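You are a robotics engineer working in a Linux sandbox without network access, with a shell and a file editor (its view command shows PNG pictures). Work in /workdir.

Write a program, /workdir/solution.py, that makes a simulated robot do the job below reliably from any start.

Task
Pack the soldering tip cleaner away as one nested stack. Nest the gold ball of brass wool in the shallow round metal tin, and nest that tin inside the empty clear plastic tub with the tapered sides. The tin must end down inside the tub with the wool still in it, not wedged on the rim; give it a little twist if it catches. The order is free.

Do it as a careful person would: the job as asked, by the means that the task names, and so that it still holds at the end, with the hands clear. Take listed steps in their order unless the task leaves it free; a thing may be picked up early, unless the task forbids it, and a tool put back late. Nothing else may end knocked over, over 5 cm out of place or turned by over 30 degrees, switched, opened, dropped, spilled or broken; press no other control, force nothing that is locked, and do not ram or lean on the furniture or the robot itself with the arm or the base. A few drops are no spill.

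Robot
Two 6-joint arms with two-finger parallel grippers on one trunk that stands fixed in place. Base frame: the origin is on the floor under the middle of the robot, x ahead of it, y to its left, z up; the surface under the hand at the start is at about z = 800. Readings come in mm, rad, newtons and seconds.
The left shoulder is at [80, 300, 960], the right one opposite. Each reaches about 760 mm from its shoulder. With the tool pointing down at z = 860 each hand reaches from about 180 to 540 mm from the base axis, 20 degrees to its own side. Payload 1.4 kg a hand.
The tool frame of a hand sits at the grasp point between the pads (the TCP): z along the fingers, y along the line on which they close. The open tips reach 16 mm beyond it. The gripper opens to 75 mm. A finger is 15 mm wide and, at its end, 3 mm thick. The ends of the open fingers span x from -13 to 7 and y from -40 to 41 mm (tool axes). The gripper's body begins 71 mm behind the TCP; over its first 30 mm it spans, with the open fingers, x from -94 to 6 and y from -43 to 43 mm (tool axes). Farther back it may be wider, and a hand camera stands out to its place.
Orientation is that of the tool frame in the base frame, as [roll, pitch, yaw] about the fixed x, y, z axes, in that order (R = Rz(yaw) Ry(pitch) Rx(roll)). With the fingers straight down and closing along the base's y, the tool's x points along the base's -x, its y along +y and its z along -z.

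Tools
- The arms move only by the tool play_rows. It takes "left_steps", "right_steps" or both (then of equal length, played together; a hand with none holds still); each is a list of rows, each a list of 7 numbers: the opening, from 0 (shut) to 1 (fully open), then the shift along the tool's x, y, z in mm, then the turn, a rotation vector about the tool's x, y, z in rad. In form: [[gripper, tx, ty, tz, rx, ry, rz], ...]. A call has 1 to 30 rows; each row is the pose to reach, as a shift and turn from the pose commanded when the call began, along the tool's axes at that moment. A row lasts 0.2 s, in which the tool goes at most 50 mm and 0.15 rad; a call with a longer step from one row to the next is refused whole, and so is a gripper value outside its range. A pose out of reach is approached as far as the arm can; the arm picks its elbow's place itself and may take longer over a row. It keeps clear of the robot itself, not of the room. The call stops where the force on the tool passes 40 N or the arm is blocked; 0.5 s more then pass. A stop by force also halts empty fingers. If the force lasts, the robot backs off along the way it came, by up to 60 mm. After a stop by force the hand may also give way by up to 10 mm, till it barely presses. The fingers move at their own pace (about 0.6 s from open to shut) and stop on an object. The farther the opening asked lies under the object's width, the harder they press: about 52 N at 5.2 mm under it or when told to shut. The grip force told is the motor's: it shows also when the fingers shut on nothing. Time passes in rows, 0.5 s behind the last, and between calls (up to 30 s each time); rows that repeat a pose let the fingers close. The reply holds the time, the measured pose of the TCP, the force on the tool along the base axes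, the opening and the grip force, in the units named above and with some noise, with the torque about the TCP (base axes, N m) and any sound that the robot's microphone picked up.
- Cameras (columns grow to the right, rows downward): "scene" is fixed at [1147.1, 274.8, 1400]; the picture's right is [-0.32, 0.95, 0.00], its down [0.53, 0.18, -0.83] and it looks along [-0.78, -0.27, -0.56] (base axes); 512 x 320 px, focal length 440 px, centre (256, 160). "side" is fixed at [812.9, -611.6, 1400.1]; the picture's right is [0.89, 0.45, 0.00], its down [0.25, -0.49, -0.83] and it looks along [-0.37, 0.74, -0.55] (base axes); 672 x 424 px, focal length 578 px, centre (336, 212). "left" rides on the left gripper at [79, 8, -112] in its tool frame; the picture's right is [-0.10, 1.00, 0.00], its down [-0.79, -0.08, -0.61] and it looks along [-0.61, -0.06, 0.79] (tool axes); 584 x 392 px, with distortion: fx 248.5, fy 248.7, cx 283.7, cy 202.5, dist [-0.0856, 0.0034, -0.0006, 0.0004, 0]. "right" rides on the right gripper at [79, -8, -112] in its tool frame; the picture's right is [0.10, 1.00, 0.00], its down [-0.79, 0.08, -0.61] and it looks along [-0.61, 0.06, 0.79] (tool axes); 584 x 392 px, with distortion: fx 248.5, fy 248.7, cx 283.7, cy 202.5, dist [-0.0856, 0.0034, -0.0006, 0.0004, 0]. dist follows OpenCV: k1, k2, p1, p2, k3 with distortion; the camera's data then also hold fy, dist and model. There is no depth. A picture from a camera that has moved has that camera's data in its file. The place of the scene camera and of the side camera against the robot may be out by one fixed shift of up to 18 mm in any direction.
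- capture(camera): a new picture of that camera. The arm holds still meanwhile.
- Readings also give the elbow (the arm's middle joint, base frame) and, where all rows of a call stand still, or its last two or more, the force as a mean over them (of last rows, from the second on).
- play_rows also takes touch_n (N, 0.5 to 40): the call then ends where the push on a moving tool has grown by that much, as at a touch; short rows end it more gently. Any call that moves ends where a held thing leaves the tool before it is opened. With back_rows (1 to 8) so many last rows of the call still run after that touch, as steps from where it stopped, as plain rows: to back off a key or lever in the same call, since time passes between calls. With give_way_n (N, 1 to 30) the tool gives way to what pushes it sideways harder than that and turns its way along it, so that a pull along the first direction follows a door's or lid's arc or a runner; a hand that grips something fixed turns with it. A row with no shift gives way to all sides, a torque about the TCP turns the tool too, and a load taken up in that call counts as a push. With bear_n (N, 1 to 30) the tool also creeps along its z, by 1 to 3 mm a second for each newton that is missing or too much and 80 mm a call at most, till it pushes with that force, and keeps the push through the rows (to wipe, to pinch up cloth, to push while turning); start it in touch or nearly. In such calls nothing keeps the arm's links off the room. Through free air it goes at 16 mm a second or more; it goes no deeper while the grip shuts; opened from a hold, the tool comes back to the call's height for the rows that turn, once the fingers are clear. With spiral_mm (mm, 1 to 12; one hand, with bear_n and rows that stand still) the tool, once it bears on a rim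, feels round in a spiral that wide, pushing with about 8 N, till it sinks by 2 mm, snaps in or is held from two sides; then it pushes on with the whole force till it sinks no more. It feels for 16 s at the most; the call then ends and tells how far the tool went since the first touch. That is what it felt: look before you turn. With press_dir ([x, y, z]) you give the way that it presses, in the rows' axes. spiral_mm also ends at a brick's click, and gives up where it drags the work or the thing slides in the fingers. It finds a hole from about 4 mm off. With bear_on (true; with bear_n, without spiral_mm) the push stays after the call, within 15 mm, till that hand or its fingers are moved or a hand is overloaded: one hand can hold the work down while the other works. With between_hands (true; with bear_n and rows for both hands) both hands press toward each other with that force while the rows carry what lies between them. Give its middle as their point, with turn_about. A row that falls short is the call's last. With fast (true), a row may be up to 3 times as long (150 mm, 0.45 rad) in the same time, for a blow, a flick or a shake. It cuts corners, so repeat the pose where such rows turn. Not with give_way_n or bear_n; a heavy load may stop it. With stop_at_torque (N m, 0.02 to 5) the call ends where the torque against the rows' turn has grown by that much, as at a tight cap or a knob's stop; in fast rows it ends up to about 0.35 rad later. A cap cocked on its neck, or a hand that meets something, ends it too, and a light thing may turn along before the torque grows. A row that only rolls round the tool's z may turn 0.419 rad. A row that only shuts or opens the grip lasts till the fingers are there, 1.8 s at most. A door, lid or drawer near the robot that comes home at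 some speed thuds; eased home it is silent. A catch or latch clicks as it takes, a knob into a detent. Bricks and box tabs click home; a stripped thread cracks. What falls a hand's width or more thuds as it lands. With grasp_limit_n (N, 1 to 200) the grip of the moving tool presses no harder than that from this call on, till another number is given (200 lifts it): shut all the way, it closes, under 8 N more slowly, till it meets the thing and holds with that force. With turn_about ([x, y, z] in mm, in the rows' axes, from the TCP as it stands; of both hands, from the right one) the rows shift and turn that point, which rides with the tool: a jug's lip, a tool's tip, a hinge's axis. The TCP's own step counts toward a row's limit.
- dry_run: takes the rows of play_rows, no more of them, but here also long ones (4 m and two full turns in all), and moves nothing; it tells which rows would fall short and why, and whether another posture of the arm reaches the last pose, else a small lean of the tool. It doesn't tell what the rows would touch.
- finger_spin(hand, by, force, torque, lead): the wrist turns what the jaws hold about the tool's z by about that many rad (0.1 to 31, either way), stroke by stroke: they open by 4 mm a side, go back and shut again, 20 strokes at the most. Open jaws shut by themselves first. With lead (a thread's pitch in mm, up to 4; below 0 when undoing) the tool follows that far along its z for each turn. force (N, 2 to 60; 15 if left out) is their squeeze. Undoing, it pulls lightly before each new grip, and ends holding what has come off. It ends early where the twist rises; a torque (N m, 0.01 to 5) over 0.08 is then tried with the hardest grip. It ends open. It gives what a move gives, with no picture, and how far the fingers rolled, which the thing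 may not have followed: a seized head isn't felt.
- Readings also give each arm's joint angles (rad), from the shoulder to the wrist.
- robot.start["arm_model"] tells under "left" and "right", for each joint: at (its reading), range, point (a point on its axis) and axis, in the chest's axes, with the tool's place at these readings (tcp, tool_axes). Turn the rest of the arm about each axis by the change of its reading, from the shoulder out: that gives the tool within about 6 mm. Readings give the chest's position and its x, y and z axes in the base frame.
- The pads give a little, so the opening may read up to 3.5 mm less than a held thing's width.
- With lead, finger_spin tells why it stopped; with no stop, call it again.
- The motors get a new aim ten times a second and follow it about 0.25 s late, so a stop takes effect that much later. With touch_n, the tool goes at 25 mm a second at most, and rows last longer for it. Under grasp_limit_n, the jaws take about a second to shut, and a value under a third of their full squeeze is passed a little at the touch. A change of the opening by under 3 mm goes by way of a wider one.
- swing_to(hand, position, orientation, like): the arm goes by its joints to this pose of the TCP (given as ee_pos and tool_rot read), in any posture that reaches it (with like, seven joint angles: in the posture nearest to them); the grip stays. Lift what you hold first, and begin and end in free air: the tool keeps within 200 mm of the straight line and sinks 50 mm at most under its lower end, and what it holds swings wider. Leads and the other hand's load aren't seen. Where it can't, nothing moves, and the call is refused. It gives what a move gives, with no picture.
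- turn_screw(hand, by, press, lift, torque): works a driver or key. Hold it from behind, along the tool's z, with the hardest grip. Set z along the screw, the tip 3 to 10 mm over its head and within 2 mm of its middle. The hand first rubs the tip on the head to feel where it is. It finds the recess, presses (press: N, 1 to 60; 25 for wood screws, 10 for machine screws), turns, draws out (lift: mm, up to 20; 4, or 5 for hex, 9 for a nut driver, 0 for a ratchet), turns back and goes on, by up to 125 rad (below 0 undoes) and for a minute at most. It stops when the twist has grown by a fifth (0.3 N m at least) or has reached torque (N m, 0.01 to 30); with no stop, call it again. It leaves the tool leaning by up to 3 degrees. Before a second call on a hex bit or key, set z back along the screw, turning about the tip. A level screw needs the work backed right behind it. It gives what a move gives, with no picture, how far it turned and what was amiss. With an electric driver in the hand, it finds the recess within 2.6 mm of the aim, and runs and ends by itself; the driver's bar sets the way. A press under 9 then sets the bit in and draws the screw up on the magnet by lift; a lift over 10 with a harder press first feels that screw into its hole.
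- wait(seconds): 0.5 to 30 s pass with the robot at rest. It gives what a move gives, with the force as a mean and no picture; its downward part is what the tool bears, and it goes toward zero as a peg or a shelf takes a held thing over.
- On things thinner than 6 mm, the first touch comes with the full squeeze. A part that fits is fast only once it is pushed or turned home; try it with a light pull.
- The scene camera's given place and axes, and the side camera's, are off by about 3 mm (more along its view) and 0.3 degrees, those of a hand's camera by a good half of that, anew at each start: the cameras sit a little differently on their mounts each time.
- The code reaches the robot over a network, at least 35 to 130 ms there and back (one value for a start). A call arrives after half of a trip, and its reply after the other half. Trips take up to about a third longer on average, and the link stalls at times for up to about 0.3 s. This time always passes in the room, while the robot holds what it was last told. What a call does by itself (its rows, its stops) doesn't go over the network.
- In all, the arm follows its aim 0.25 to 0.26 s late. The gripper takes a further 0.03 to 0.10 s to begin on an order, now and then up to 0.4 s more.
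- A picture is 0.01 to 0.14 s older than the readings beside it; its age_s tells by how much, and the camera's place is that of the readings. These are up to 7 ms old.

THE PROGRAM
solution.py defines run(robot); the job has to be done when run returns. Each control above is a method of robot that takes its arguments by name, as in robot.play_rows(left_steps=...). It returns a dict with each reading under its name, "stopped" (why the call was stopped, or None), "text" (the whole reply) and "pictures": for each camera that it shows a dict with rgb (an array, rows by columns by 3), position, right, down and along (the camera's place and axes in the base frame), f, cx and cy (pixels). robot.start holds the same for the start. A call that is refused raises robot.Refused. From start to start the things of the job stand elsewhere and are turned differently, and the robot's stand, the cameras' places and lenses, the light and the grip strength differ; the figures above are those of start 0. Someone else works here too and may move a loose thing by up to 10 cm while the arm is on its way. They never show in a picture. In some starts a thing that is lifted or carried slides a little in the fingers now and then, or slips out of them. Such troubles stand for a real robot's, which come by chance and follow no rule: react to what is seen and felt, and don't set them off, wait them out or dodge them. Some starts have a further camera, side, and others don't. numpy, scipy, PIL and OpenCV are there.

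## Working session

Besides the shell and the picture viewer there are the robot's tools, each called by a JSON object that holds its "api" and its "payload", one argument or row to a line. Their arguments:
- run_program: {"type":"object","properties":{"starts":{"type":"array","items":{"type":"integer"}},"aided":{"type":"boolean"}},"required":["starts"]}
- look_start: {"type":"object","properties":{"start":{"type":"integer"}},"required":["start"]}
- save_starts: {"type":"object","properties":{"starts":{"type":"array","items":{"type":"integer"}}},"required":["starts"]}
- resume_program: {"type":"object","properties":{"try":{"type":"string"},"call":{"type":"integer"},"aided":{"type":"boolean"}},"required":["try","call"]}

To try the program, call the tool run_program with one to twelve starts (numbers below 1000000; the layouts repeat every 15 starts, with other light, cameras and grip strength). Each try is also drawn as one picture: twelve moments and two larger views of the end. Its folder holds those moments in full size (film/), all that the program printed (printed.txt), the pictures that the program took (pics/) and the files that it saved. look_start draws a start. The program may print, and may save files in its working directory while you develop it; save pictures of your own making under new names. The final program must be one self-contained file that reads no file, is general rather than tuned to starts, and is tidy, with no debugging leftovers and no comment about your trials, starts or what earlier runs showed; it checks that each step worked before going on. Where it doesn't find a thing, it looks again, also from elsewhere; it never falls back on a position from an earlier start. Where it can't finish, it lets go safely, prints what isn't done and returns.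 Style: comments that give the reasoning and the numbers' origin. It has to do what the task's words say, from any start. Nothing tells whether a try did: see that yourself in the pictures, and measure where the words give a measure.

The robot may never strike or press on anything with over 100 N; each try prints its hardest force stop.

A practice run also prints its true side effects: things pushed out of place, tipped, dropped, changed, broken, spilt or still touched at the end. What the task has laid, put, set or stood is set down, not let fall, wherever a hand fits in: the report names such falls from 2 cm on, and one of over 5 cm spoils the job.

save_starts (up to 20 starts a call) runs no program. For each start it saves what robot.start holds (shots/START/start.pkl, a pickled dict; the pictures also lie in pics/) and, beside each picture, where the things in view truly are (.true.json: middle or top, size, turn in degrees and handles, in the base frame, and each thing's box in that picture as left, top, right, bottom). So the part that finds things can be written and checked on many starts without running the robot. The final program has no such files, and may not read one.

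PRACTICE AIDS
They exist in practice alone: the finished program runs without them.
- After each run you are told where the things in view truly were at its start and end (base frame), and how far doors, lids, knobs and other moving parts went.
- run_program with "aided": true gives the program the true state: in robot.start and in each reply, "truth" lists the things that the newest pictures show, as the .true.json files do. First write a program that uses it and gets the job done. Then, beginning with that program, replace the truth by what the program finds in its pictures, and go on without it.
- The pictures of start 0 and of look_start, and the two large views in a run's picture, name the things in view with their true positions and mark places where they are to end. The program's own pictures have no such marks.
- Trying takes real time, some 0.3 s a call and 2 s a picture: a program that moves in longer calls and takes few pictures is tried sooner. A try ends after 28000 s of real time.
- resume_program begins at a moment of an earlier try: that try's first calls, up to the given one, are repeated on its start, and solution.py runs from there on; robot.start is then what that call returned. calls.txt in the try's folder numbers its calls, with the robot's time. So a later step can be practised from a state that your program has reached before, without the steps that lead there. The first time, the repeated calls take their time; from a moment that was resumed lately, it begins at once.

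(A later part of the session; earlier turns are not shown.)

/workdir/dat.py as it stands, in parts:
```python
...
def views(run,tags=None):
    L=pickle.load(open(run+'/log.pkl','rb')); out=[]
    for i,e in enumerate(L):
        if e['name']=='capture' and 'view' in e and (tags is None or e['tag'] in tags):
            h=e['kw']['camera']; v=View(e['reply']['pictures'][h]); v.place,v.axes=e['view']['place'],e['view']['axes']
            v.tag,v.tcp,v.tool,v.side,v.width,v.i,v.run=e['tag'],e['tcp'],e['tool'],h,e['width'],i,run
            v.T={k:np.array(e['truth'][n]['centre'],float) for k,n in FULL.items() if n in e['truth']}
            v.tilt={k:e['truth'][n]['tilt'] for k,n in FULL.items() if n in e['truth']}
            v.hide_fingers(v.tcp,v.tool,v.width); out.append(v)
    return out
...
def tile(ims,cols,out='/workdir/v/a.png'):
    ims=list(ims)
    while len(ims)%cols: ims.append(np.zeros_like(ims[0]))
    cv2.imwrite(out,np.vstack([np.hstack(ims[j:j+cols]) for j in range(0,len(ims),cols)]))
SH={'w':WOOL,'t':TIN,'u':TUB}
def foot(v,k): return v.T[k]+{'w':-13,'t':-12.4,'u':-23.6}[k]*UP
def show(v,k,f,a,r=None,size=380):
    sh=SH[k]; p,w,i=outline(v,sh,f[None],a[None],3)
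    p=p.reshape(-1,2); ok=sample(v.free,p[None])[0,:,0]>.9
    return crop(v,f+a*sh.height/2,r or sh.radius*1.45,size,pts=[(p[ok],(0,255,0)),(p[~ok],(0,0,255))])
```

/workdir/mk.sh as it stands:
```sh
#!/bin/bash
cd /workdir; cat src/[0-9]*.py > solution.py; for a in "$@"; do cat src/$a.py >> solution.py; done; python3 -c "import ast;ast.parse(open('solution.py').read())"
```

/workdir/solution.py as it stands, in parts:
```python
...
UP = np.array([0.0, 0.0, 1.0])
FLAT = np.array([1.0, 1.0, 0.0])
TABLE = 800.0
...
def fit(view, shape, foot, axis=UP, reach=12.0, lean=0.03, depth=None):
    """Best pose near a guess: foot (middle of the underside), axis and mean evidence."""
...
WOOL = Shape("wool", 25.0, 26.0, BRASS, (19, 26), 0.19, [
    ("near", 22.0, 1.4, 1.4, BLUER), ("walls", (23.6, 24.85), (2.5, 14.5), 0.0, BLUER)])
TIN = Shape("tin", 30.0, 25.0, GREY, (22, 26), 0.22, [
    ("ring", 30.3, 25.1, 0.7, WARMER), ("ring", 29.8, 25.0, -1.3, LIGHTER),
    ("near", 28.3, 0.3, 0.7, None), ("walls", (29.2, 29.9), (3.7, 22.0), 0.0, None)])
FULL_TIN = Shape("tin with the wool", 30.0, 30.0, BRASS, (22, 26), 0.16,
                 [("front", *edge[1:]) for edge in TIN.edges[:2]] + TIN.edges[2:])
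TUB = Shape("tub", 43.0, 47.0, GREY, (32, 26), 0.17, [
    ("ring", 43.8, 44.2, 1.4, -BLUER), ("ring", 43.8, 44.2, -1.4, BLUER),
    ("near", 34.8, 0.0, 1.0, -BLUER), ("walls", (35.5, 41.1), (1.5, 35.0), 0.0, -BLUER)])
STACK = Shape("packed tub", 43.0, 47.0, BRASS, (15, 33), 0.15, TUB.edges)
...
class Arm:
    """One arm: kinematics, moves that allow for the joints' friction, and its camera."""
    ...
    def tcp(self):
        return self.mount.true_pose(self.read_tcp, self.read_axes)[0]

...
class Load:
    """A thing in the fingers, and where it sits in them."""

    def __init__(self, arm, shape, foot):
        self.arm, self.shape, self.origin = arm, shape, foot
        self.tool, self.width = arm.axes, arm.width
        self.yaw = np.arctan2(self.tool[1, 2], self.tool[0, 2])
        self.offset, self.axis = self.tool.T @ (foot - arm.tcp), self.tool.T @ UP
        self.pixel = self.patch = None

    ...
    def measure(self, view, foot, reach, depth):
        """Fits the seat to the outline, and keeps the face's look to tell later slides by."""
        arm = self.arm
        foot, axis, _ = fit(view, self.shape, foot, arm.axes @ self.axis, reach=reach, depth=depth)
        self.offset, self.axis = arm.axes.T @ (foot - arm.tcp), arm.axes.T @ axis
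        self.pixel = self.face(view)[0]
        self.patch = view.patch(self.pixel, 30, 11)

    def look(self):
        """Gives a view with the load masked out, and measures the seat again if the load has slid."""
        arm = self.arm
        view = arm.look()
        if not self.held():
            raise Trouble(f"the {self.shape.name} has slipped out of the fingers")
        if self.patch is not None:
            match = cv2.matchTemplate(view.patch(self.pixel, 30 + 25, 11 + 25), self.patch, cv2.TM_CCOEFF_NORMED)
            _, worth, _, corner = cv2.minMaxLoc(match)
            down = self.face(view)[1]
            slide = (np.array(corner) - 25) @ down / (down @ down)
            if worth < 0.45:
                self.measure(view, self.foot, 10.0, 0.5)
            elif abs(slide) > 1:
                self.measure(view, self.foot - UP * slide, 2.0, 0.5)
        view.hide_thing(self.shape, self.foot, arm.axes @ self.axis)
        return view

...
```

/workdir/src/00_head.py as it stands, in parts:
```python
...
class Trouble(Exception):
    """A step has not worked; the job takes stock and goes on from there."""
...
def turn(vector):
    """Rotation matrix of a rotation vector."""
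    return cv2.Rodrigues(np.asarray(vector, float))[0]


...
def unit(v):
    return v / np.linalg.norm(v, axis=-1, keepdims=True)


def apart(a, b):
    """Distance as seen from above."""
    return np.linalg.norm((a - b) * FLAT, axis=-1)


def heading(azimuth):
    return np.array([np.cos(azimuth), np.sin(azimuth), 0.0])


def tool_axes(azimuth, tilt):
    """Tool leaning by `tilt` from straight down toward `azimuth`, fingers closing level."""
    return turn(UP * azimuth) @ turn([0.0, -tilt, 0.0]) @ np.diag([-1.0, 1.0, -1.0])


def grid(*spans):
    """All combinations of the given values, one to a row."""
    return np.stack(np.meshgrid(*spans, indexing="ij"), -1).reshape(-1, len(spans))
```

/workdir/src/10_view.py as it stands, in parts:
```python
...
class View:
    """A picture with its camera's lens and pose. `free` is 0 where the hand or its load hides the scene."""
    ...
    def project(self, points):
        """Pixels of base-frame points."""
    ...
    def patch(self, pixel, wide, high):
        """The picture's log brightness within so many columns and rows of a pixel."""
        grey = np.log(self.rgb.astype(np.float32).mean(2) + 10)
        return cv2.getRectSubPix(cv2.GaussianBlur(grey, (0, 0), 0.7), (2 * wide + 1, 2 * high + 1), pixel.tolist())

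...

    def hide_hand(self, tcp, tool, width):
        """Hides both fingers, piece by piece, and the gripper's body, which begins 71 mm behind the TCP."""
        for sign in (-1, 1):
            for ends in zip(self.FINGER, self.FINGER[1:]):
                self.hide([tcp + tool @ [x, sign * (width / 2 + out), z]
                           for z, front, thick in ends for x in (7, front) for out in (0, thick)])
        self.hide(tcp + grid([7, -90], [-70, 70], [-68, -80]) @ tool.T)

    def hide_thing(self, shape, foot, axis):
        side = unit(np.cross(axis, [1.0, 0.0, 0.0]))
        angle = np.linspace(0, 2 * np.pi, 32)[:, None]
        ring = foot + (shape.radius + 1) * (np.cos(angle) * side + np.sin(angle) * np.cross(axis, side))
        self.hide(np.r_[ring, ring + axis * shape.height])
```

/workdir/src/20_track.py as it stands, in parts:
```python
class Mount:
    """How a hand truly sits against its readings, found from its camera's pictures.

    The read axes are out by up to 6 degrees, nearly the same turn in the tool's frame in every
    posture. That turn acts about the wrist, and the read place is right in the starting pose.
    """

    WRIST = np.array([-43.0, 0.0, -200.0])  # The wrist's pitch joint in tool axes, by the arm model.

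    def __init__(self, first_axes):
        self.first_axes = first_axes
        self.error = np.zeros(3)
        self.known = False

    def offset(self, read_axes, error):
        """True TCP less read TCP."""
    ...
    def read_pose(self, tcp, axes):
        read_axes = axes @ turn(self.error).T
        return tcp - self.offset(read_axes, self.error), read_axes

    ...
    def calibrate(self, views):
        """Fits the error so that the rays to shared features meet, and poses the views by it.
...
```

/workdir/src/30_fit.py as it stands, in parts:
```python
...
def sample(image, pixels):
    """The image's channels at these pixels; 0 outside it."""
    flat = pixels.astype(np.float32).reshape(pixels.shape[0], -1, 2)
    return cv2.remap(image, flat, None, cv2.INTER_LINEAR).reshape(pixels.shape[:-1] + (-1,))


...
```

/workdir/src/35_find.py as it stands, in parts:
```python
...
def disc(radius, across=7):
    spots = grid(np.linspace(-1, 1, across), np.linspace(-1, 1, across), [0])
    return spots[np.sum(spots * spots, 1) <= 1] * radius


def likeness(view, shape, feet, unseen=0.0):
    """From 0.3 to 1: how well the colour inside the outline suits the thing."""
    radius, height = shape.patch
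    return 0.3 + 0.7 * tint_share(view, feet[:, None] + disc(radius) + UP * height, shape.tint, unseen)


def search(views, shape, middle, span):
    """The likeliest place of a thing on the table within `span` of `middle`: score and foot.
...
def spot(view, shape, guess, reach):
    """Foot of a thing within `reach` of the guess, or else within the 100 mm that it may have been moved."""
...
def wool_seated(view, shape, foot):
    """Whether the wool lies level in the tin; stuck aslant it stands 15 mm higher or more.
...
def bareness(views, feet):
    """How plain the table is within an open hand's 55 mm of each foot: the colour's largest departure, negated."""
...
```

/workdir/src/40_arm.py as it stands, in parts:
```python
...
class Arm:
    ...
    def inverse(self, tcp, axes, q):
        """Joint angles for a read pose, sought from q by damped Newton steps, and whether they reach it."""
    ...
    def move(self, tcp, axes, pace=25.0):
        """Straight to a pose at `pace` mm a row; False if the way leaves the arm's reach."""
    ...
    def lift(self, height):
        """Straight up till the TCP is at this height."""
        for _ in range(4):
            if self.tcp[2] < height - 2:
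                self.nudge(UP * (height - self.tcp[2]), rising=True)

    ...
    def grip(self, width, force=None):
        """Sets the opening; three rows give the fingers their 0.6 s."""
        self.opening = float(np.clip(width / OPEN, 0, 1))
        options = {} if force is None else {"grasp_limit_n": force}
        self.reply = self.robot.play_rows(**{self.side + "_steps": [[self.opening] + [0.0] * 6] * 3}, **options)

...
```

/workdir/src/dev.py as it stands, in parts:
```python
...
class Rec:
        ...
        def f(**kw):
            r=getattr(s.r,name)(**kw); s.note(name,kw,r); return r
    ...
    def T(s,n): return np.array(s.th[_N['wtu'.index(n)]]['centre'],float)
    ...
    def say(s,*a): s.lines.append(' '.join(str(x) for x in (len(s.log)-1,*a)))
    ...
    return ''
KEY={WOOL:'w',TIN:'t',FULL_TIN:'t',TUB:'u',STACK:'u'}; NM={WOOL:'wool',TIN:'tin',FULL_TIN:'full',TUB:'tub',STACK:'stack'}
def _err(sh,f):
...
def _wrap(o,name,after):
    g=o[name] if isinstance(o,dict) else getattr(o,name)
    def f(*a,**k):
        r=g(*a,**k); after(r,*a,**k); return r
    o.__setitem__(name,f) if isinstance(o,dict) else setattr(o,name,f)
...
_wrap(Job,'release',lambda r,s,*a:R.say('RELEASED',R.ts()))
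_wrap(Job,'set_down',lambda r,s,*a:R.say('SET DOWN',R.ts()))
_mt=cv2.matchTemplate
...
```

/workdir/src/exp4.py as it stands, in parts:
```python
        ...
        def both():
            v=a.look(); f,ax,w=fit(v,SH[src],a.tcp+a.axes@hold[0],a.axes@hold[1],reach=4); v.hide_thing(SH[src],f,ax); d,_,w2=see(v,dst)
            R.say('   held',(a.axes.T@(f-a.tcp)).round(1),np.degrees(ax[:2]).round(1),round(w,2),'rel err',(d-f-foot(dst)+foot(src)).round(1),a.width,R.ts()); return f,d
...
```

```bash
cd /workdir; sed -i "s/  # The wrist's pitch joint in tool axes, by the arm model./  # In tool axes, midway between the wrist's two bending joints./" src/20_track.py
cat > src/45_load.py <<'E'


class Load:
    """A thing in the fingers, and where it sits in them."""

    SLIDE = 25  # How far a slide is sought, in pixels: the whole length of the grip.

    def __init__(self, arm, shape, foot, origin):
        self.arm, self.shape, self.origin = arm, shape, origin
        self.tool, self.width = arm.axes, arm.width
        self.yaw = np.arctan2(self.tool[1, 2], self.tool[0, 2])
        self.offset, self.axis = self.tool.T @ (foot - arm.tcp), self.tool.T @ UP
        self.pixel = self.patch = None

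    @property
    def foot(self):
        return self.arm.tcp + self.arm.axes @ self.offset

    def held(self):
        """The fingers are still told to shut, so they close in as soon as the thing has gone."""
        return abs(self.arm.width - self.width) < 3

    def face(self, view):
        """The wool's upper front edge in the picture: its pixel, and the pixels to a millimetre downward."""
        point = self.foot + UP * (self.shape.height - 5) + unit((view.place - self.foot) * FLAT) * 22
        pixel = view.project(point)
        return np.round(pixel).astype(int), view.project(point - UP) - pixel

    def measure(self, view, foot, reach, depth):
        """Fits the seat to the outline, and keeps the face's look to tell later slides by."""
        arm = self.arm
        foot, axis, _ = fit(view, self.shape, foot, arm.axes @ self.axis, reach=reach, depth=depth)
        self.offset, self.axis = arm.axes.T @ (foot - arm.tcp), arm.axes.T @ axis
        self.pixel = self.face(view)[0]
        self.patch = view.patch(self.pixel, 30, 11)

    def look(self):
        """Gives a view with the load masked out, and measures the seat again if the load has slid.

        The outline is not fitted anew each time: over a vessel, that one's rim would draw it astray.
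        """
        arm = self.arm
        view = arm.look()
        if not self.held():
            raise Trouble(f"the {self.shape.name} has slipped out of the fingers")
        if self.patch is not None:
            around = view.patch(self.pixel, 30 + self.SLIDE, 11 + self.SLIDE)
            _, worth, _, corner = cv2.minMaxLoc(cv2.matchTemplate(around, self.patch, cv2.TM_CCOEFF_NORMED))
            down = self.face(view)[1]
            slide = (np.array(corner) - self.SLIDE) @ down / (down @ down)
            if worth < 0.45:  # Changing glints alone leave a correlation of two thirds.
                self.measure(view, self.foot, 10.0, 0.5)
            elif abs(slide) > 1:
                self.measure(view, self.foot - UP * slide, 2.0, 0.5)
        view.hide_thing(self.shape, self.foot, arm.axes @ self.axis)
        return view

    def sink(self, foot, within):
        return self.arm.sink(foot - self.arm.axes @ self.offset, within)

    def twist(self, angle):
        """Turns the load about its own upright axis."""
        axes = turn(UP * angle) @ self.arm.axes
        self.arm.move(self.foot - axes @ self.offset, axes)
E
cat > src/50_job.py <<'E'


# ----------------------------------------------------------------------------------------- the job

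TIP = np.array([6.0, 0.0, 16.0])  # Between the lowest corners of the leaning fingers, in tool axes.
# The fingertips go halfway down a thing: the pads then span its widest part, and the tin hangs
# far enough below them to be let go low in the tub.
GRIP_HEIGHT = 13.0
SQUEEZE = 25.0  # N, half the full grip: ample for a few tens of grams, and gentle on a thin tin.
# More upright, the camera no longer sees under the load; flatter, its housing meets the table.
STEEPEST, FLATTEST = np.radians(30), np.radians(58)
# The outer faces of the open fingers and the lower edges of the camera's housing, in tool axes.
HAND = np.array([(6, y * (41 + 0.2 * s), 16 - s) for s in (0, 15, 30, 45, 60) for y in (-1, 1)]
                + [(x, y, z) for x, z in ((92, -105), (100, -130)) for y in (-35, 0, 35)])
# Survey poses: radius and inward azimuth about the shoulder, height over the table, inward yaw, lean.
# They lie up to 130 mm apart, along all three axes, which is what calibrating the mount needs.
SURVEY = [(367, 0.19, 190, 0.3, 0.62), (444, 0.39, 190, 0.45, 0.65),
          (471, 0.30, 140, 0.45, 0.8), (444, 0.135, 150, 0.5, 0.82)]
# The part of the table that is searched, as middle and half sizes: from where the survey's sight
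# begins to the end of the reach. The hand hangs 3 mm under its reading, so things seem that high.
FIELD = np.array([610.0, 0.0, TABLE + 3]), (190, 330)
NESTED = 20.0  # Things whose feet are nearer than this stand one in the other.
ATTEMPTS = 12


def state(stages, scores):
    """The things that stand apart on the table, by their scores; the first of them has the wool."""
    wool, full, stack = stages
    if scores[stack] > 0.11:  # Wool at that height within a tub's outline; nothing else scores 0.08.
        return (stack,)
    if scores[full] > 0.35 * (scores[wool] + scores[TIN]):  # A full tin scores 0.7 of either part.
        return full, TUB
    return wool, TIN, TUB


class Job:
    """The two arms, of which one works at a time, and where the things were last seen."""

    def __init__(self, robot):
        self.arms = [Arm(robot, side) for side in ("right", "left")]
        self.arm = self.load = None
        self.places, self.views = {}, []
        self.setbacks = 0

    # Moving about

    def use(self, arm):
        """Makes this the working arm; the other one goes back to its own side first."""
        if self.arm is not arm:
            self.park()
        self.arm = arm
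        if not arm.mount.known:
            self.survey()

    def rise(self):
        """Up till the fingertips and the camera are well over the tub's 47 mm."""
        self.arm.lift(TABLE + 90)

    def park(self):
        """Draws the hand up and back, then takes it to above where it began."""
        if self.arm:
            self.rise()
            arm, self.arm = self.arm, None
            arm.move(arm.tcp * FLAT + UP * (TABLE + 150) - heading(arm.azimuth(arm.tcp)) * 70, arm.axes)
            arm.move(arm.rest + UP * 60, tool_axes(0.0, 0.3), pace=35.0)

    # Looking

    def look(self):
        return self.load.look() if self.load else self.arm.look()

    def look_from(self, radius, azimuth, height, yaw, tilt):
        arm = self.arm
        self.rise()
        arm.move(arm.base + heading(azimuth) * radius + UP * (TABLE + height), tool_axes(yaw, tilt), pace=35.0)
        return self.look()

    def survey(self):
        """Views of the whole field, each time from a little elsewhere; they also calibrate the hand."""
        arm = self.arm
        inward = -np.sign(arm.base[1])
        swing = (0.0, 0.15, -0.15)[self.setbacks % 3]
        self.views = [self.look_from(radius, inward * (azimuth + swing), height, inward * (yaw + swing), tilt)
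                      for radius, azimuth, height, yaw, tilt in SURVEY]
        arm.mount.calibrate(self.views)

    def take_stock(self):
        """Finds the things and how far they are packed; gives the shapes of the wool's three stages.

        The second arm looks too where the first leaves a doubt. From this far off a thing scores a
        little less, and each is looked at more closely before it is touched.
        """
        scores, feet = {}, {}
        for arm in sorted(self.arms, key=lambda arm: arm is not self.arm):
            known = arm.mount.known
            self.use(arm)
            if known:
                self.survey()
            for shape in (TIN, TUB, *CURLS_UP, *CURLS_DOWN):
                score, foot = search(self.views, shape, *FIELD)
                if score >= scores.get(shape, 0.0):
                    scores[shape], feet[shape] = score, foot
            trust = {shape: min(1.0, score / (0.9 * shape.enough)) for shape, score in scores.items()}
            stages = max(CURLS_UP, CURLS_DOWN, key=lambda stages: trust[state(stages, scores)[0]])
            self.places = {shape: feet[shape] for shape in state(stages, scores)}
            if all(trust[shape] == 1.0 for shape in self.places):
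                break
        return stages

    def locate(self, shape):
        """Looks at a thing from 80 mm before it and 140 mm up, if need be also from either side."""
        arm, place = self.arm, self.places[shape]
        azimuth, radius = arm.azimuth(place), np.clip(apart(place, arm.base) - 80, 330, 560)
        for aside in (0.0, 0.12, -0.12):
            view = self.look_from(radius, azimuth + aside, 140, azimuth - 1.5 * aside, 0.7)
            foot = spot(view, shape, place, 18.0)
            if foot is not None:
                self.places[shape] = foot
                return view
        raise Trouble(f"the {shape.name} is out of sight")

    def follow(self, shape):
        """Brings a thing's place up to date; gives its shift, endless if the hand had to step back for it."""
        foot = spot(self.look(), shape, self.places[shape], 11.0)
        if foot is None:
            self.locate(shape)
            return np.inf
        shift = apart(foot, self.places[shape])
        self.places[shape] = foot
        return shift

    # Planning

    @staticmethod
    def least_tilt(arm, tip, yaw):
        """The most upright lean with which this arm's fingertips reach a point.

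        Near straight the elbow makes the hand wander by a centimetre, so it stays bent by 1.1 rad;
        only as the lean runs out may it stretch to 0.7.
        """
        def reaches(tilt):
            axes = tool_axes(yaw, tilt)
            q, reached = arm.inverse(*arm.mount.read_pose(tip - axes @ TIP, axes), arm.home)
            return reached and q[arm.ELBOW] > np.interp(np.degrees(tilt), (42, 50, 58), (1.1, 0.9, 0.7))

        low, high = STEEPEST, FLATTEST + 0.25
        for _ in range(7):
            middle = (low + high) / 2
            low, high = (low, middle) if reaches(middle) else (middle, high)
        return high

    def stance(self, arm, foot, low, high):
        """Cost, yaw and lean for fingertips between two heights over a foot.

        The hand comes straight from the shoulder unless it then has under 5 mm of room beside another
        thing of the job; a millimetre of that costs as much as 2 degrees of lean. After repeated
        setbacks it tries coming from one side.
        """
        others = [(shape, place) for shape, place in self.places.items() if apart(place, foot) > NESTED]
        favourite = (0.0, 0.0, 0.4, -0.4)[self.setbacks % 4]
        options = []
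        for skew in sorted((0.0, 0.2, -0.2, 0.4, -0.4, 0.7, -0.7, 1.0, -1.0), key=lambda s: abs(s - favourite)):
            yaw = arm.azimuth(foot) + skew
            tilt = self.least_tilt(arm, foot + UP * high, yaw)
            hand = foot + UP * low + (HAND - TIP) @ tool_axes(yaw, tilt).T
            room = min([5.0] + [apart(point, place) - shape.radius for shape, place in others for point in hand
                                if point[2] < place[2] + shape.height + 4])
            options.append((tilt + (5 - room) * 0.03 + (tilt > FLATTEST), yaw, tilt))
            if room == 5 and tilt < FLATTEST:
                break
        return min(options)

    def plan(self, arm, shape, goal, rim):
        """Cost, the yaws at both ends and the one lean that keeps the load level; None out of reach."""
        start = self.stance(arm, self.places[shape], GRIP_HEIGHT, GRIP_HEIGHT + 25)
        end = self.stance(arm, goal, max(GRIP_HEIGHT, rim - 15), GRIP_HEIGHT + rim + 22)
        tilt = max(start[2], end[2])
        return (max(start[0], end[0]), start[1], end[1], tilt) if tilt < FLATTEST else None

    def free_spot(self, near):
        """A bare place on the table, a hand's width from the other things, that both arms reach with ease."""
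        feet = grid(np.arange(500.0, 650, 12), np.arange(-120.0, 121, 12), [FIELD[0][2]])
        fits = np.all([apart(feet, arm.base) < 635 for arm in self.arms]
                      + [apart(feet, place) > shape.radius + 60 for shape, place in self.places.items()], 0)
        if not fits.any():
            raise Trouble("there is no room to set anything down")
        feet = feet[fits]
        return feet[np.argmax(bareness(self.views, feet) - apart(feet, near) / 1500)]

    def in_tub(self, shape):
        """Whether this is the tub or stands in it."""
        return shape.radius == TUB.radius or TUB in self.places and apart(self.places[shape], self.places[TUB]) < NESTED

    # Handling

    def pick(self, shape, yaw, tilt):
        """Comes down on a thing in stages, with a look at each, and takes it across its diameter.

        From one look to the next a thing seems to shift by 10 mm at most, and by less once the hand
        only sinks. The open fingers have 7 mm to spare on either side of the tin.
        """
        arm = self.arm
        axes, tips = tool_axes(yaw, tilt), UP * GRIP_HEIGHT + heading(yaw)
        arm.grip(OPEN)
        for back, up in ((15, 65), (2, 35)):
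            arm.move(self.places[shape] + tips + UP * up - heading(yaw) * back - axes @ TIP, axes, pace=15.0)
            if self.follow(shape) > 15:
                raise Trouble(f"the {shape.name} has been moved")
        for up in (19, 1, 1, 1):  # The last step tends to end a millimetre low.
            goal = self.places[shape] + tips + UP * up - arm.axes @ TIP
            if arm.tcp[2] < goal[2] - 3:
                arm.lift(goal[2] + 8)
            if not arm.sink(goal, within=2.0):
                raise Trouble(f"the hand met something on its way down to the {shape.name}")
            if self.follow(shape) > 7:
                raise Trouble(f"the {shape.name} has been moved")
            miss = self.places[shape] + tips - arm.tcp - arm.axes @ TIP
            if abs(miss[2]) < 3.5 and apart(miss, 0) < 5:
                break
        arm.grip(0, SQUEEZE)
        if abs(arm.width - (2 * shape.radius - 1)) > 3:  # The pads give by about a millimetre.
            raise Trouble(f"the fingers closed to {arm.width:.0f} mm, not on the {shape.name}")
        foot = self.places.pop(shape)
        self.load = Load(arm, shape, foot, foot)
        self.load.measure(arm.look(), foot, 10.0, 2.0)

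    def carry(self, goal, yaw):
        """Up, then level to above the goal, over the tin's height or, if that is near, the tub's.

        The 22 mm of clearance are twice what the hand may sag on the way.
        """
        arm, load = self.arm, self.load
        path = np.linspace(load.foot, goal, 20)
        top = max([TIN.height] + [shape.height for shape, at in self.places.items() if apart(path, at).min() < 100])
        foot = goal + UP * (top + 22)
        arm.lift(arm.tcp[2] + foot[2] - load.foot[2])
        axes = turn(UP * (yaw - load.yaw)) @ load.tool
        if not arm.move(foot - axes @ load.offset, axes, pace=12.0):
            raise Trouble(f"the {arm.side} arm cannot carry the {load.shape.name} that far")

    def aim(self, vessel, yaw, ahead):
        """Brings the load to 7 mm over the vessel's rim, where a last look must find the vessel unmoved.

        It goes up and comes anew if it is far off, touches, or would have to go sideways at the rim.
        """
        load, centred, clear = self.load, False, True
        self.carry(self.places[vessel], yaw)
        for _ in range(8):
            shift = self.follow(vessel)
            goal = self.places[vessel] + heading(yaw) * ahead + UP * (vessel.height + 7)
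            if not clear or apart(load.foot, goal) > (4 if load.foot[2] < goal[2] - 6 else 15):
                centred, clear = False, True
                self.carry(self.places[vessel], yaw)
            elif centred and shift < 2.5:
                load.sink(goal, within=1.2)
                return
            else:
                centred = clear = load.sink(goal, within=2.0)
        raise Trouble(f"the {load.shape.name} does not come to rest over the {vessel.name}")

    def lower_into(self, vessel, yaw):
        """Lowers the load as far as the fingers can go with it; 6 mm past the rim it is surely in.

        A camera judges distance worst, so further goes are aimed nearer and farther. In the tub the
        load goes 3 mm beyond the middle, to leave room for the fingers that lean over the near rim.
        """
        arm, load = self.arm, self.load
        for ahead in np.array([0.0, -3.5, 3.5]) + 3.0 * (vessel is TUB):
            self.aim(vessel, yaw, ahead)
            floor, tips = self.places[vessel] + heading(yaw) * ahead, (arm.tcp + arm.axes @ TIP - load.foot)[2]
            if vessel is TUB:
                # The fingers widen backward: at this depth, less with more lean, they near the tub's rim.
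                depth = 30.5 - 0.38 * np.degrees(np.arccos(-arm.axes[2, 2]))
                height, twists = max(5.0, vessel.height - depth - tips), (0.0, 0.12, -0.12)
            else:
                # There is no room for the fingers beside the wool, so they stop 4 mm over the tin's rim.
                height, twists = np.clip(vessel.height + 4 - tips, 12.0, 18.0), (0.0,)
            for twist in twists:
                if twist:
                    load.twist(twist)
                if load.sink(floor + UP * height, within=3.0) or load.foot[2] < floor[2] + vessel.height - 6:
                    return
        raise Trouble(f"the {load.shape.name} does not go into the {vessel.name}")

    def release(self, vessel):
        """Lets go inside a vessel, and leaves it only when the fingers are felt to be free.

        In the tub they have room to open by 2 mm a side. They are free if they open fully, or if they
        can then close past the load's width; else they hold it again and try a little higher.
        """
        arm, width = self.arm, self.arm.width
        for _ in range(6):
            arm.grip(max(width + 4.5, 60.0) if self.in_tub(vessel) else OPEN)
            if arm.width > OPEN - 3:
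                break
            arm.grip(width - 3.5, 2 * SQUEEZE)
            if arm.width < width - 2.5:
                break
            arm.lift(arm.tcp[2] + 5)
        else:
            raise Trouble(f"the fingers are jammed in the {vessel.name}")
        self.load = None
        self.rise()
        arm.grip(OPEN)

    def set_down(self, foot, yaw):
        """Lowers the load till it stands on the table, and lets go."""
        if apart(self.load.foot, foot) > 8:
            self.carry(foot, yaw)
        self.load.sink(foot - UP * 3, within=5.0)
        self.places[self.load.shape], self.load = foot, None
        self.arm.grip(OPEN)
        self.rise()

    def fetch(self, shape, vessel, place=None):
        """Picks a thing up with the arm that best reaches both it and the vessel, or else the place.

        Gives the yaw for the far end, or None if neither arm can do it.
        """
        def plan(arm):
            return self.plan(arm, shape, *((self.places[vessel], vessel.height) if vessel else (place, 0.0)))

        for arm in sorted(filter(plan, self.arms), key=plan):
            self.use(arm)
            for thing in filter(None, (vessel, shape)):
                self.locate(thing)
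            if plan(arm):
                _, yaw, far_yaw, tilt = plan(arm)
                self.pick(shape, yaw, tilt)
                return far_yaw
        return None

    def transfer(self, shape, vessel):
        """Puts a thing into a vessel, by way of the middle of the table if no arm reaches both."""
        yaw = self.fetch(shape, vessel)
        if yaw is None:
            halfway = self.free_spot(self.places[shape])
            yaw = self.fetch(shape, None, halfway)
            if yaw is not None:
                self.set_down(halfway, yaw)
                yaw = self.fetch(shape, vessel)
        if yaw is None:
            raise Trouble(f"the {shape.name} or the {vessel.name} is out of reach")
        self.lower_into(vessel, yaw)
        self.release(vessel)

    # Checking and putting right

    def check_seat(self, wool, vessel):
        """Makes sure that the wool is down in the tin. If it is stuck aslant, it is taken out again."""
        view = self.locate(vessel)
        if not wool_seated(view, vessel, self.places[vessel]):
            self.unwedge(wool, vessel)
            raise Trouble("the wool was not down in the tin")

    def unwedge(self, wool, vessel):
        """Takes the wool by what stands out of the tin, and sets it on the table."""
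        clear = self.free_spot(self.places[vessel])
        self.use(min(self.arms, key=lambda arm: apart(self.places[vessel], arm.base) - 30 * (arm is self.arm)))
        self.locate(vessel)
        arm, foot, height = self.arm, self.places[vessel], vessel.patch[1] + 2
        _, yaw, tilt = self.stance(arm, foot, height, height + 42)
        axes, tips = tool_axes(yaw, tilt), foot + UP * height + heading(yaw) * 4
        arm.grip(66.0 if self.in_tub(vessel) else OPEN)
        arm.move(tips + UP * 50 - axes @ TIP, axes, pace=15.0)
        arm.sink(tips - arm.axes @ TIP)
        arm.grip(2 * wool.radius - 5, SQUEEZE)  # No farther, so as not to pinch the tin's rim instead.
        if abs(arm.width - 2 * wool.radius) > 3.5:
            raise Trouble("the fingers do not get hold of the wedged wool")
        # Aslant, its lowest edge lies 24 mm under the fingertips.
        self.load = Load(arm, wool, foot + UP * (height - 24), clear)
        self.set_down(clear, yaw + arm.azimuth(clear) - arm.azimuth(foot))

    def recover(self):
        """Leaves the hand empty and clear of the table; a load goes back where it came from."""
        load = self.load
        if load and load.held():
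            taken = any(apart(load.origin, place) < shape.radius + 45 for shape, place in self.places.items())
            self.set_down(self.free_spot(load.origin) if taken else load.origin, load.yaw)
        self.let_go()

    def let_go(self):
        """Lowers what the hand still holds till that stands on something, and lets go.

        The fingers open fully only once they are up, as they may be inside the tub.
        """
        if self.load and self.load.held():
            self.load.sink(self.load.foot * FLAT + UP * TABLE, within=10.0)
        self.load = None
        if self.arm:
            self.arm.grip(self.arm.width + 6)
            self.rise()
            self.arm.grip(OPEN)

    def work(self):
        """Does whatever is still to do; raises Trouble unless the stack is then seen to be complete.

        The wool goes first: in the open the fingers have more room at the tin than inside the tub.
        """
        wool, full, stack = self.take_stock()
        if wool in self.places:
            self.transfer(wool, TIN)
            self.places[full] = self.places.pop(TIN)
        if full in self.places:
            if not self.in_tub(full):
                self.check_seat(wool, full)
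                self.transfer(full, TUB)
            self.places = {stack: self.places[TUB]}
        self.check_seat(wool, stack)


def attempt(robot, *steps):
    """Runs the steps in turn; gives the trouble that ended them, or None."""
    try:
        for step in steps:
            step()
    except (Trouble, robot.Refused) as trouble:
        return trouble
    return None


def run(robot):
    job = Job(robot)
    for setbacks in range(ATTEMPTS):
        job.setbacks = setbacks
        trouble = attempt(robot, job.work)
        if trouble is None:
            break
        if attempt(robot, job.recover):
            attempt(robot, job.let_go)
    attempt(robot, job.let_go, job.park)
    if trouble:
        print(f"Not done: the wool, tin and tub are not one stack, as {trouble}.")
    else:
        print("The wool is in the tin, and the tin is in the tub.")
E
python3 - <<'E'
p='/workdir/src/dev.py'; s=open(p).read()
s=s.replace("""KEY={WOOL:'w',TIN:'t',FULL_TIN:'t',TUB:'u',STACK:'u'}; NM={WOOL:'wool',TIN:'tin',FULL_TIN:'full',TUB:'tub',STACK:'stack'}""",
"""KEY=dict(zip((TIN,TUB,*CURLS_UP,*CURLS_DOWN),'tuwtuwtu')); NM=dict(zip(KEY,'tin tub wool full stack wool^ full^ stack^'.split()))""")
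s=s.replace("_wrap(Job,'set_down'","_wrap(Job,'take_stock',lambda r,s:R.say('STOCK',[NM[k] for k in s.places]))\n_wrap(Job,'set_down'")
open(p,'w').write(s)
p='/workdir/dat.py'; s=open(p).read()
s=s.replace("v=View(e['reply']['pictures'][h]);","v=View(e['reply']['pictures'][h],e['tcp'],e['tool']);").replace('hide_fingers','hide_hand').replace("SH={'w':WOOL","WOOL,FULL_TIN,STACK=CURLS_UP\nSH={'w':WOOL")
open(p,'w').write(s)
E
./mk.sh dev; awk 'length>120{print FILENAME": "FNR": "length}' src/[0-9]*.py
cat > t24.py <<'E'
from dat import *
NM=dict(zip((TIN,TUB,*CURLS_UP,*CURLS_DOWN),'tin tub wool full stack wool^ full^ stack^'.split())); KEY=dict(zip(NM,'tuwtuwtu'))
for run in sys.argv[1:]:
    V=views('runs/'+run,('survey',))
    for k in range(0,min(len(V),16),4):
        W=V[k:k+4]; t=time.time(); sc={}; s=''
        for sh in NM:
            sc[sh],f=search(W,sh,*FIELD); ok=KEY[sh] in W[-1].T and apart(f,W[-1].T[KEY[sh]])<25
            s+=' %s %.2f%s'%(NM[sh],sc[sh],'*' if ok else ' ')
        trust = {shape: min(1.0, score / (0.9 * shape.enough)) for shape, score in sc.items()}
        st = max(CURLS_UP, CURLS_DOWN, key=lambda stages: trust[state(stages, sc)[0]])
        print(run[4:],W[0].side[0],s,[NM[x] for x in state(st,sc)][0],'%.0fs'%(time.time()-t),flush=True)
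E
(python3 t24.py 018_start5 022_start{0,1,4,5} 023_start{2,3} > o1.txt & python3 t24.py 023_start{6,7,8,9,10,11,12,13,14} > o2.txt; wait); cat o1.txt o2.txt
```

```text
src/30_fit.py: 46: 122
start5 r  tin 0.23* tub 0.13* wool 0.32* full 0.10  stack 0.06  wool^ 0.24  full^ 0.11  stack^ 0.07  wool 17s
start5 l  tin 0.36* tub 0.15* wool 0.28* full 0.10  stack 0.07  wool^ 0.18  full^ 0.06  stack^ 0.08  wool 16s
start5 r  tin 0.22* tub 0.12* wool 0.07  full 0.05  stack 0.05  wool^ 0.29* full^ 0.11  stack^ 0.06  wool^ 15s
start5 l  tin 0.37* tub 0.14* wool 0.08  full 0.09  stack 0.07  wool^ 0.31* full^ 0.09  stack^ 0.06  wool^ 15s
start0 r  tin 0.30* tub 0.18* wool 0.33* full 0.09  stack 0.04  wool^ 0.12  full^ 0.06  stack^ 0.03  wool 13s
start0 l  tin 0.14  tub 0.22* wool 0.20* full 0.16* stack 0.05  wool^ 0.11  full^ 0.05  stack^ 0.03  full 13s
start1 r  tin 0.31* tub 0.16* wool 0.34* full 0.10  stack 0.05  wool^ 0.21  full^ 0.09  stack^ 0.07  wool 14s
start1 l  tin 0.14  tub 0.22* wool 0.18* full 0.19* stack 0.08  wool^ 0.20  full^ 0.08  stack^ 0.09  full 12s
start1 l  tin 0.15  tub 0.22* wool 0.17* full 0.18* stack 0.08  wool^ 0.17  full^ 0.08  stack^ 0.09  full 12s
start4 r  tin 0.26* tub 0.13* wool 0.32* full 0.11  stack 0.07  wool^ 0.25  full^ 0.12  stack^ 0.08  wool 12s
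start4 l  tin 0.29* tub 0.24* wool 0.31* full 0.10  stack 0.07  wool^ 0.13  full^ 0.09  stack^ 0.09  wool 11s
start5 r  tin 0.24* tub 0.13* wool 0.32* full 0.10  stack 0.06  wool^ 0.23  full^ 0.10  stack^ 0.07  wool 13s
start5 l  tin 0.34* tub 0.16* wool 0.26* full 0.11  stack 0.07  wool^ 0.17  full^ 0.06  stack^ 0.08  wool 12s
start5 l  tin 0.15  tub 0.14* wool 0.09* full 0.12* stack 0.16* wool^ 0.17  full^ 0.06  stack^ 0.06  stack 13s
start2 r  tin 0.30* tub 0.18* wool 0.35* full 0.10  stack 0.08  wool^ 0.12  full^ 0.06  stack^ 0.05  wool 15s
start2 r  tin 0.32* tub 0.18* wool 0.36* full 0.10  stack 0.06  wool^ 0.14  full^ 0.05  stack^ 0.04  wool 13s
start2 l  tin 0.14  tub 0.21* wool 0.21* full 0.17* stack 0.06  wool^ 0.00  full^ 0.00  stack^ 0.03  full 15s
start2 l  tin 0.15  tub 0.25* wool 0.21* full 0.16* stack 0.05  wool^ 0.00  full^ 0.00  stack^ 0.00  full 16s
start3 r  tin 0.30* tub 0.20* wool 0.28* full 0.11  stack 0.07  wool^ 0.19  full^ 0.08  stack^ 0.08  wool 13s
start3 l  tin 0.26* tub 0.09  wool 0.25* full 0.08  stack 0.03  wool^ 0.28  full^ 0.11  stack^ 0.09  wool 17s
start3 r  tin 0.14  tub 0.19* wool 0.18* full 0.19* stack 0.07  wool^ 0.14  full^ 0.08  stack^ 0.07  full 12s
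start3 r  tin 0.16  tub 0.20* wool 0.20* full 0.19* stack 0.07  wool^ 0.19  full^ 0.08  stack^ 0.09  full 13s
start6 r  tin 0.30* tub 0.17* wool 0.36* full 0.10  stack 0.05  wool^ 0.10  full^ 0.04  stack^ 0.04  wool 17s
start6 l  tin 0.13  tub 0.17* wool 0.20* full 0.17* stack 0.05  wool^ 0.00  full^ 0.00  stack^ 0.00  full 14s
start7 r  tin 0.31* tub 0.15* wool 0.34* full 0.10  stack 0.08  wool^ 0.20  full^ 0.11  stack^ 0.07  wool 13s
start7 l  tin 0.28* tub 0.24* wool 0.29* full 0.09  stack 0.06  wool^ 0.25  full^ 0.11  stack^ 0.08  wool 15s
start8 r  tin 0.26* tub 0.15* wool 0.25* full 0.08  stack 0.04  wool^ 0.12  full^ 0.05  stack^ 0.03  wool 13s
start8 l  tin 0.29* tub 0.20* wool 0.24* full 0.09  stack 0.05  wool^ 0.12  full^ 0.05  stack^ 0.06  wool 14s
start9 r  tin 0.25* tub 0.13* wool 0.35* full 0.10  stack 0.05  wool^ 0.26  full^ 0.11  stack^ 0.08  wool 13s
start9 l  tin 0.29* tub 0.20* wool 0.30* full 0.10  stack 0.06  wool^ 0.22  full^ 0.10  stack^ 0.09  wool 12s
start10 r  tin 0.26* tub 0.14* wool 0.24* full 0.10  stack 0.04  wool^ 0.11  full^ 0.05  stack^ 0.04  wool 14s
start10 l  tin 0.22* tub 0.16* wool 0.24* full 0.09  stack 0.05  wool^ 0.08  full^ 0.00  stack^ 0.06  wool 9s
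start11 r  tin 0.30* tub 0.16* wool 0.34* full 0.10  stack 0.05  wool^ 0.14  full^ 0.07  stack^ 0.04  wool 14s
start11 l  tin 0.12  tub 0.20* wool 0.20* full 0.17* stack 0.05  wool^ 0.15  full^ 0.08  stack^ 0.06  full 12s
start12 r  tin 0.29* tub 0.16* wool 0.31* full 0.10  stack 0.04  wool^ 0.11  full^ 0.05  stack^ 0.03  wool 12s
start12 l  tin 0.13  tub 0.23* wool 0.19* full 0.16* stack 0.05  wool^ 0.14  full^ 0.05  stack^ 0.04  full 13s
start12 l  tin 0.16  tub 0.21* wool 0.14* full 0.20* stack 0.05  wool^ 0.14  full^ 0.16* stack^ 0.04  full 13s
start12 l  tin 0.26* tub 0.23* wool 0.21* full 0.09  stack 0.05  wool^ 0.10  full^ 0.06  stack^ 0.04  wool 14s
start13 r  tin 0.29* tub 0.16* wool 0.29* full 0.09  stack 0.04  wool^ 0.16  full^ 0.07  stack^ 0.04  wool 14s
start13 l  tin 0.14  tub 0.21* wool 0.23* full 0.18* stack 0.06  wool^ 0.11  full^ 0.04  stack^ 0.03  full 14s
start13 l  tin 0.15  tub 0.18* wool 0.19* full 0.17* stack 0.06  wool^ 0.14  full^ 0.05  stack^ 0.03  full 14s
start14 r  tin 0.30* tub 0.15* wool 0.34* full 0.10  stack 0.04  wool^ 0.17  full^ 0.10  stack^ 0.07  wool 13s
start14 r  tin 0.31* tub 0.16* wool 0.33* full 0.11  stack 0.05  wool^ 0.10  full^ 0.05  stack^ 0.03  wool 12s
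start14 l  tin 0.16  tub 0.23* wool 0.18* full 0.20* stack 0.07  wool^ 0.19  full^ 0.08  stack^ 0.09  full 12s
```

```bash
cd /workdir; cat > t25.py <<'E'
from dat import *
ims=[]; sh=CURLS_DOWN[0]; SH['w']=sh
for run,k in (('018_start5',0),('018_start5',8),('022_start1',0),('022_start1',4),('022_start4',0),('023_start3',0),('023_start3',4),('023_start7',4),('023_start9',0),('023_start14',8),('023_start12',4),('023_start13',0)):
    W=views('runs/'+run,('survey',))[k:k+4]; s,f=search(W,sh,*FIELD)
    print(run,k,round(s,2),f,[round(float(likeness(v,sh,f[None])[0]),2) for v in W])
    ims.append(show(W[2],'w',f,UP,r=55,size=260))
tile(ims,6)
E
python3 t25.py
```

```text
018_start5 0 0.24 [ 732.5 -310.   803. ] [0.98, 0.85, 0.93, 0.97]
018_start5 8 0.29 [512.5  40.  803. ] [0.88, 0.89, 0.99, 0.94]
022_start1 0 0.21 [ 650.  -307.5  803. ] [0.71, 0.6, 0.62, 0.79]
022_start1 4 0.2 [ 625. -330.  803.] [0.92, 0.94, 0.81, 0.66]
022_start4 0 0.25 [ 657.5 -307.5  803. ] [0.96, 0.83, 0.91, 0.98]
023_start3 0 0.19 [752.5 307.5 803. ] [0.75, 0.79, 0.7, 0.68]
023_start3 4 0.28 [692.5 302.5 803. ] [0.9, 0.89, 0.9, 0.89]
023_start7 4 0.25 [ 622.5 -317.5  803. ] [0.96, 0.97, 0.96, 0.9]
023_start9 0 0.26 [ 667.5 -307.5  803. ] [1.0, 0.95, 1.0, 0.98]
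023_start14 8 0.19 [ 627.5 -330.   803. ] [0.87, 0.87, 0.8, 0.67]
023_start12 4 0.14 [ 502.5 -327.5  803. ] [0.75, 0.78, 0.81, 0.79]
023_start13 0 0.16 [ 602.5 -222.5  803. ] [0.85, 0.93, 0.94, 0.77]
```

View /workdir/v/a.png

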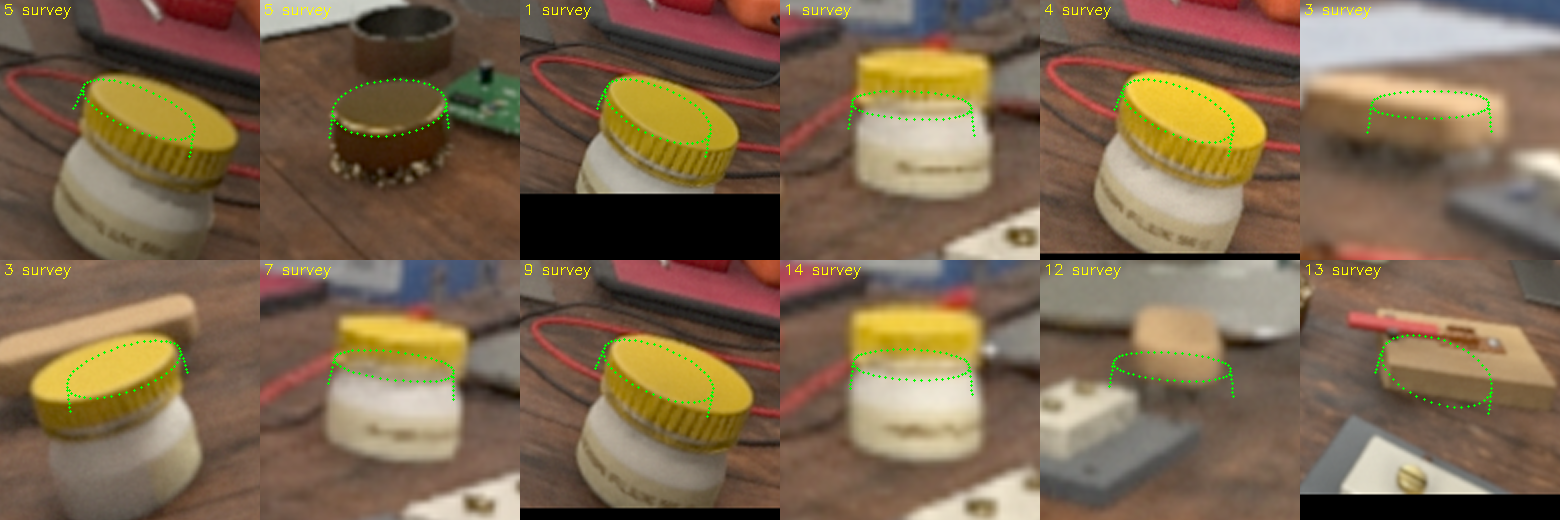

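```bash
cd /workdir; cat > t26.py <<'E'
from dat import *
sh=CURLS_DOWN[0]; np.set_printoptions(precision=2)
for run,k,f in (('018_start5',0,[732.5,-310,803]),('018_start5',8,[512.5,40,803]),('018_start5',12,[512,44,803]),('018_start5',16,[512,44,803]),('022_start1',0,[650,-307.5,803]),('023_start3',0,[752.5,307.5,803]),('023_start3',4,[692.5,302.5,803]),('023_start12',4,[502.5,-327.5,803]),('023_start13',0,[602.5,-222.5,803])):
    W=views('runs/'+run,('survey',))[k:k+4]; o=[]
    for v in W:
        red=v.rgb[...,0].astype(np.float32); o.append(np.median(sample(red,v.project(np.array(f)+disc(17)+UP*26)[None]))/np.median(red[v.free>0]))
    print(run,k,np.array(o))
E
python3 t26.py
```

```text
018_start5 0 [2.34 2.13 2.1  2.22]
018_start5 8 [0.83 0.82 0.81 0.77]
018_start5 12 [0.6  0.77 0.55 0.55]
018_start5 16 [0.54 0.54 0.54 0.55]
022_start1 0 [2.54 2.22 2.06 2.27]
023_start3 0 [1.91 1.97 1.86 1.87]
023_start3 4 [2.04 2.12 1.99 1.93]
023_start12 4 [1.28 1.27 1.38 1.38]
023_start13 0 [1.54 1.11 1.49 1.35]
```

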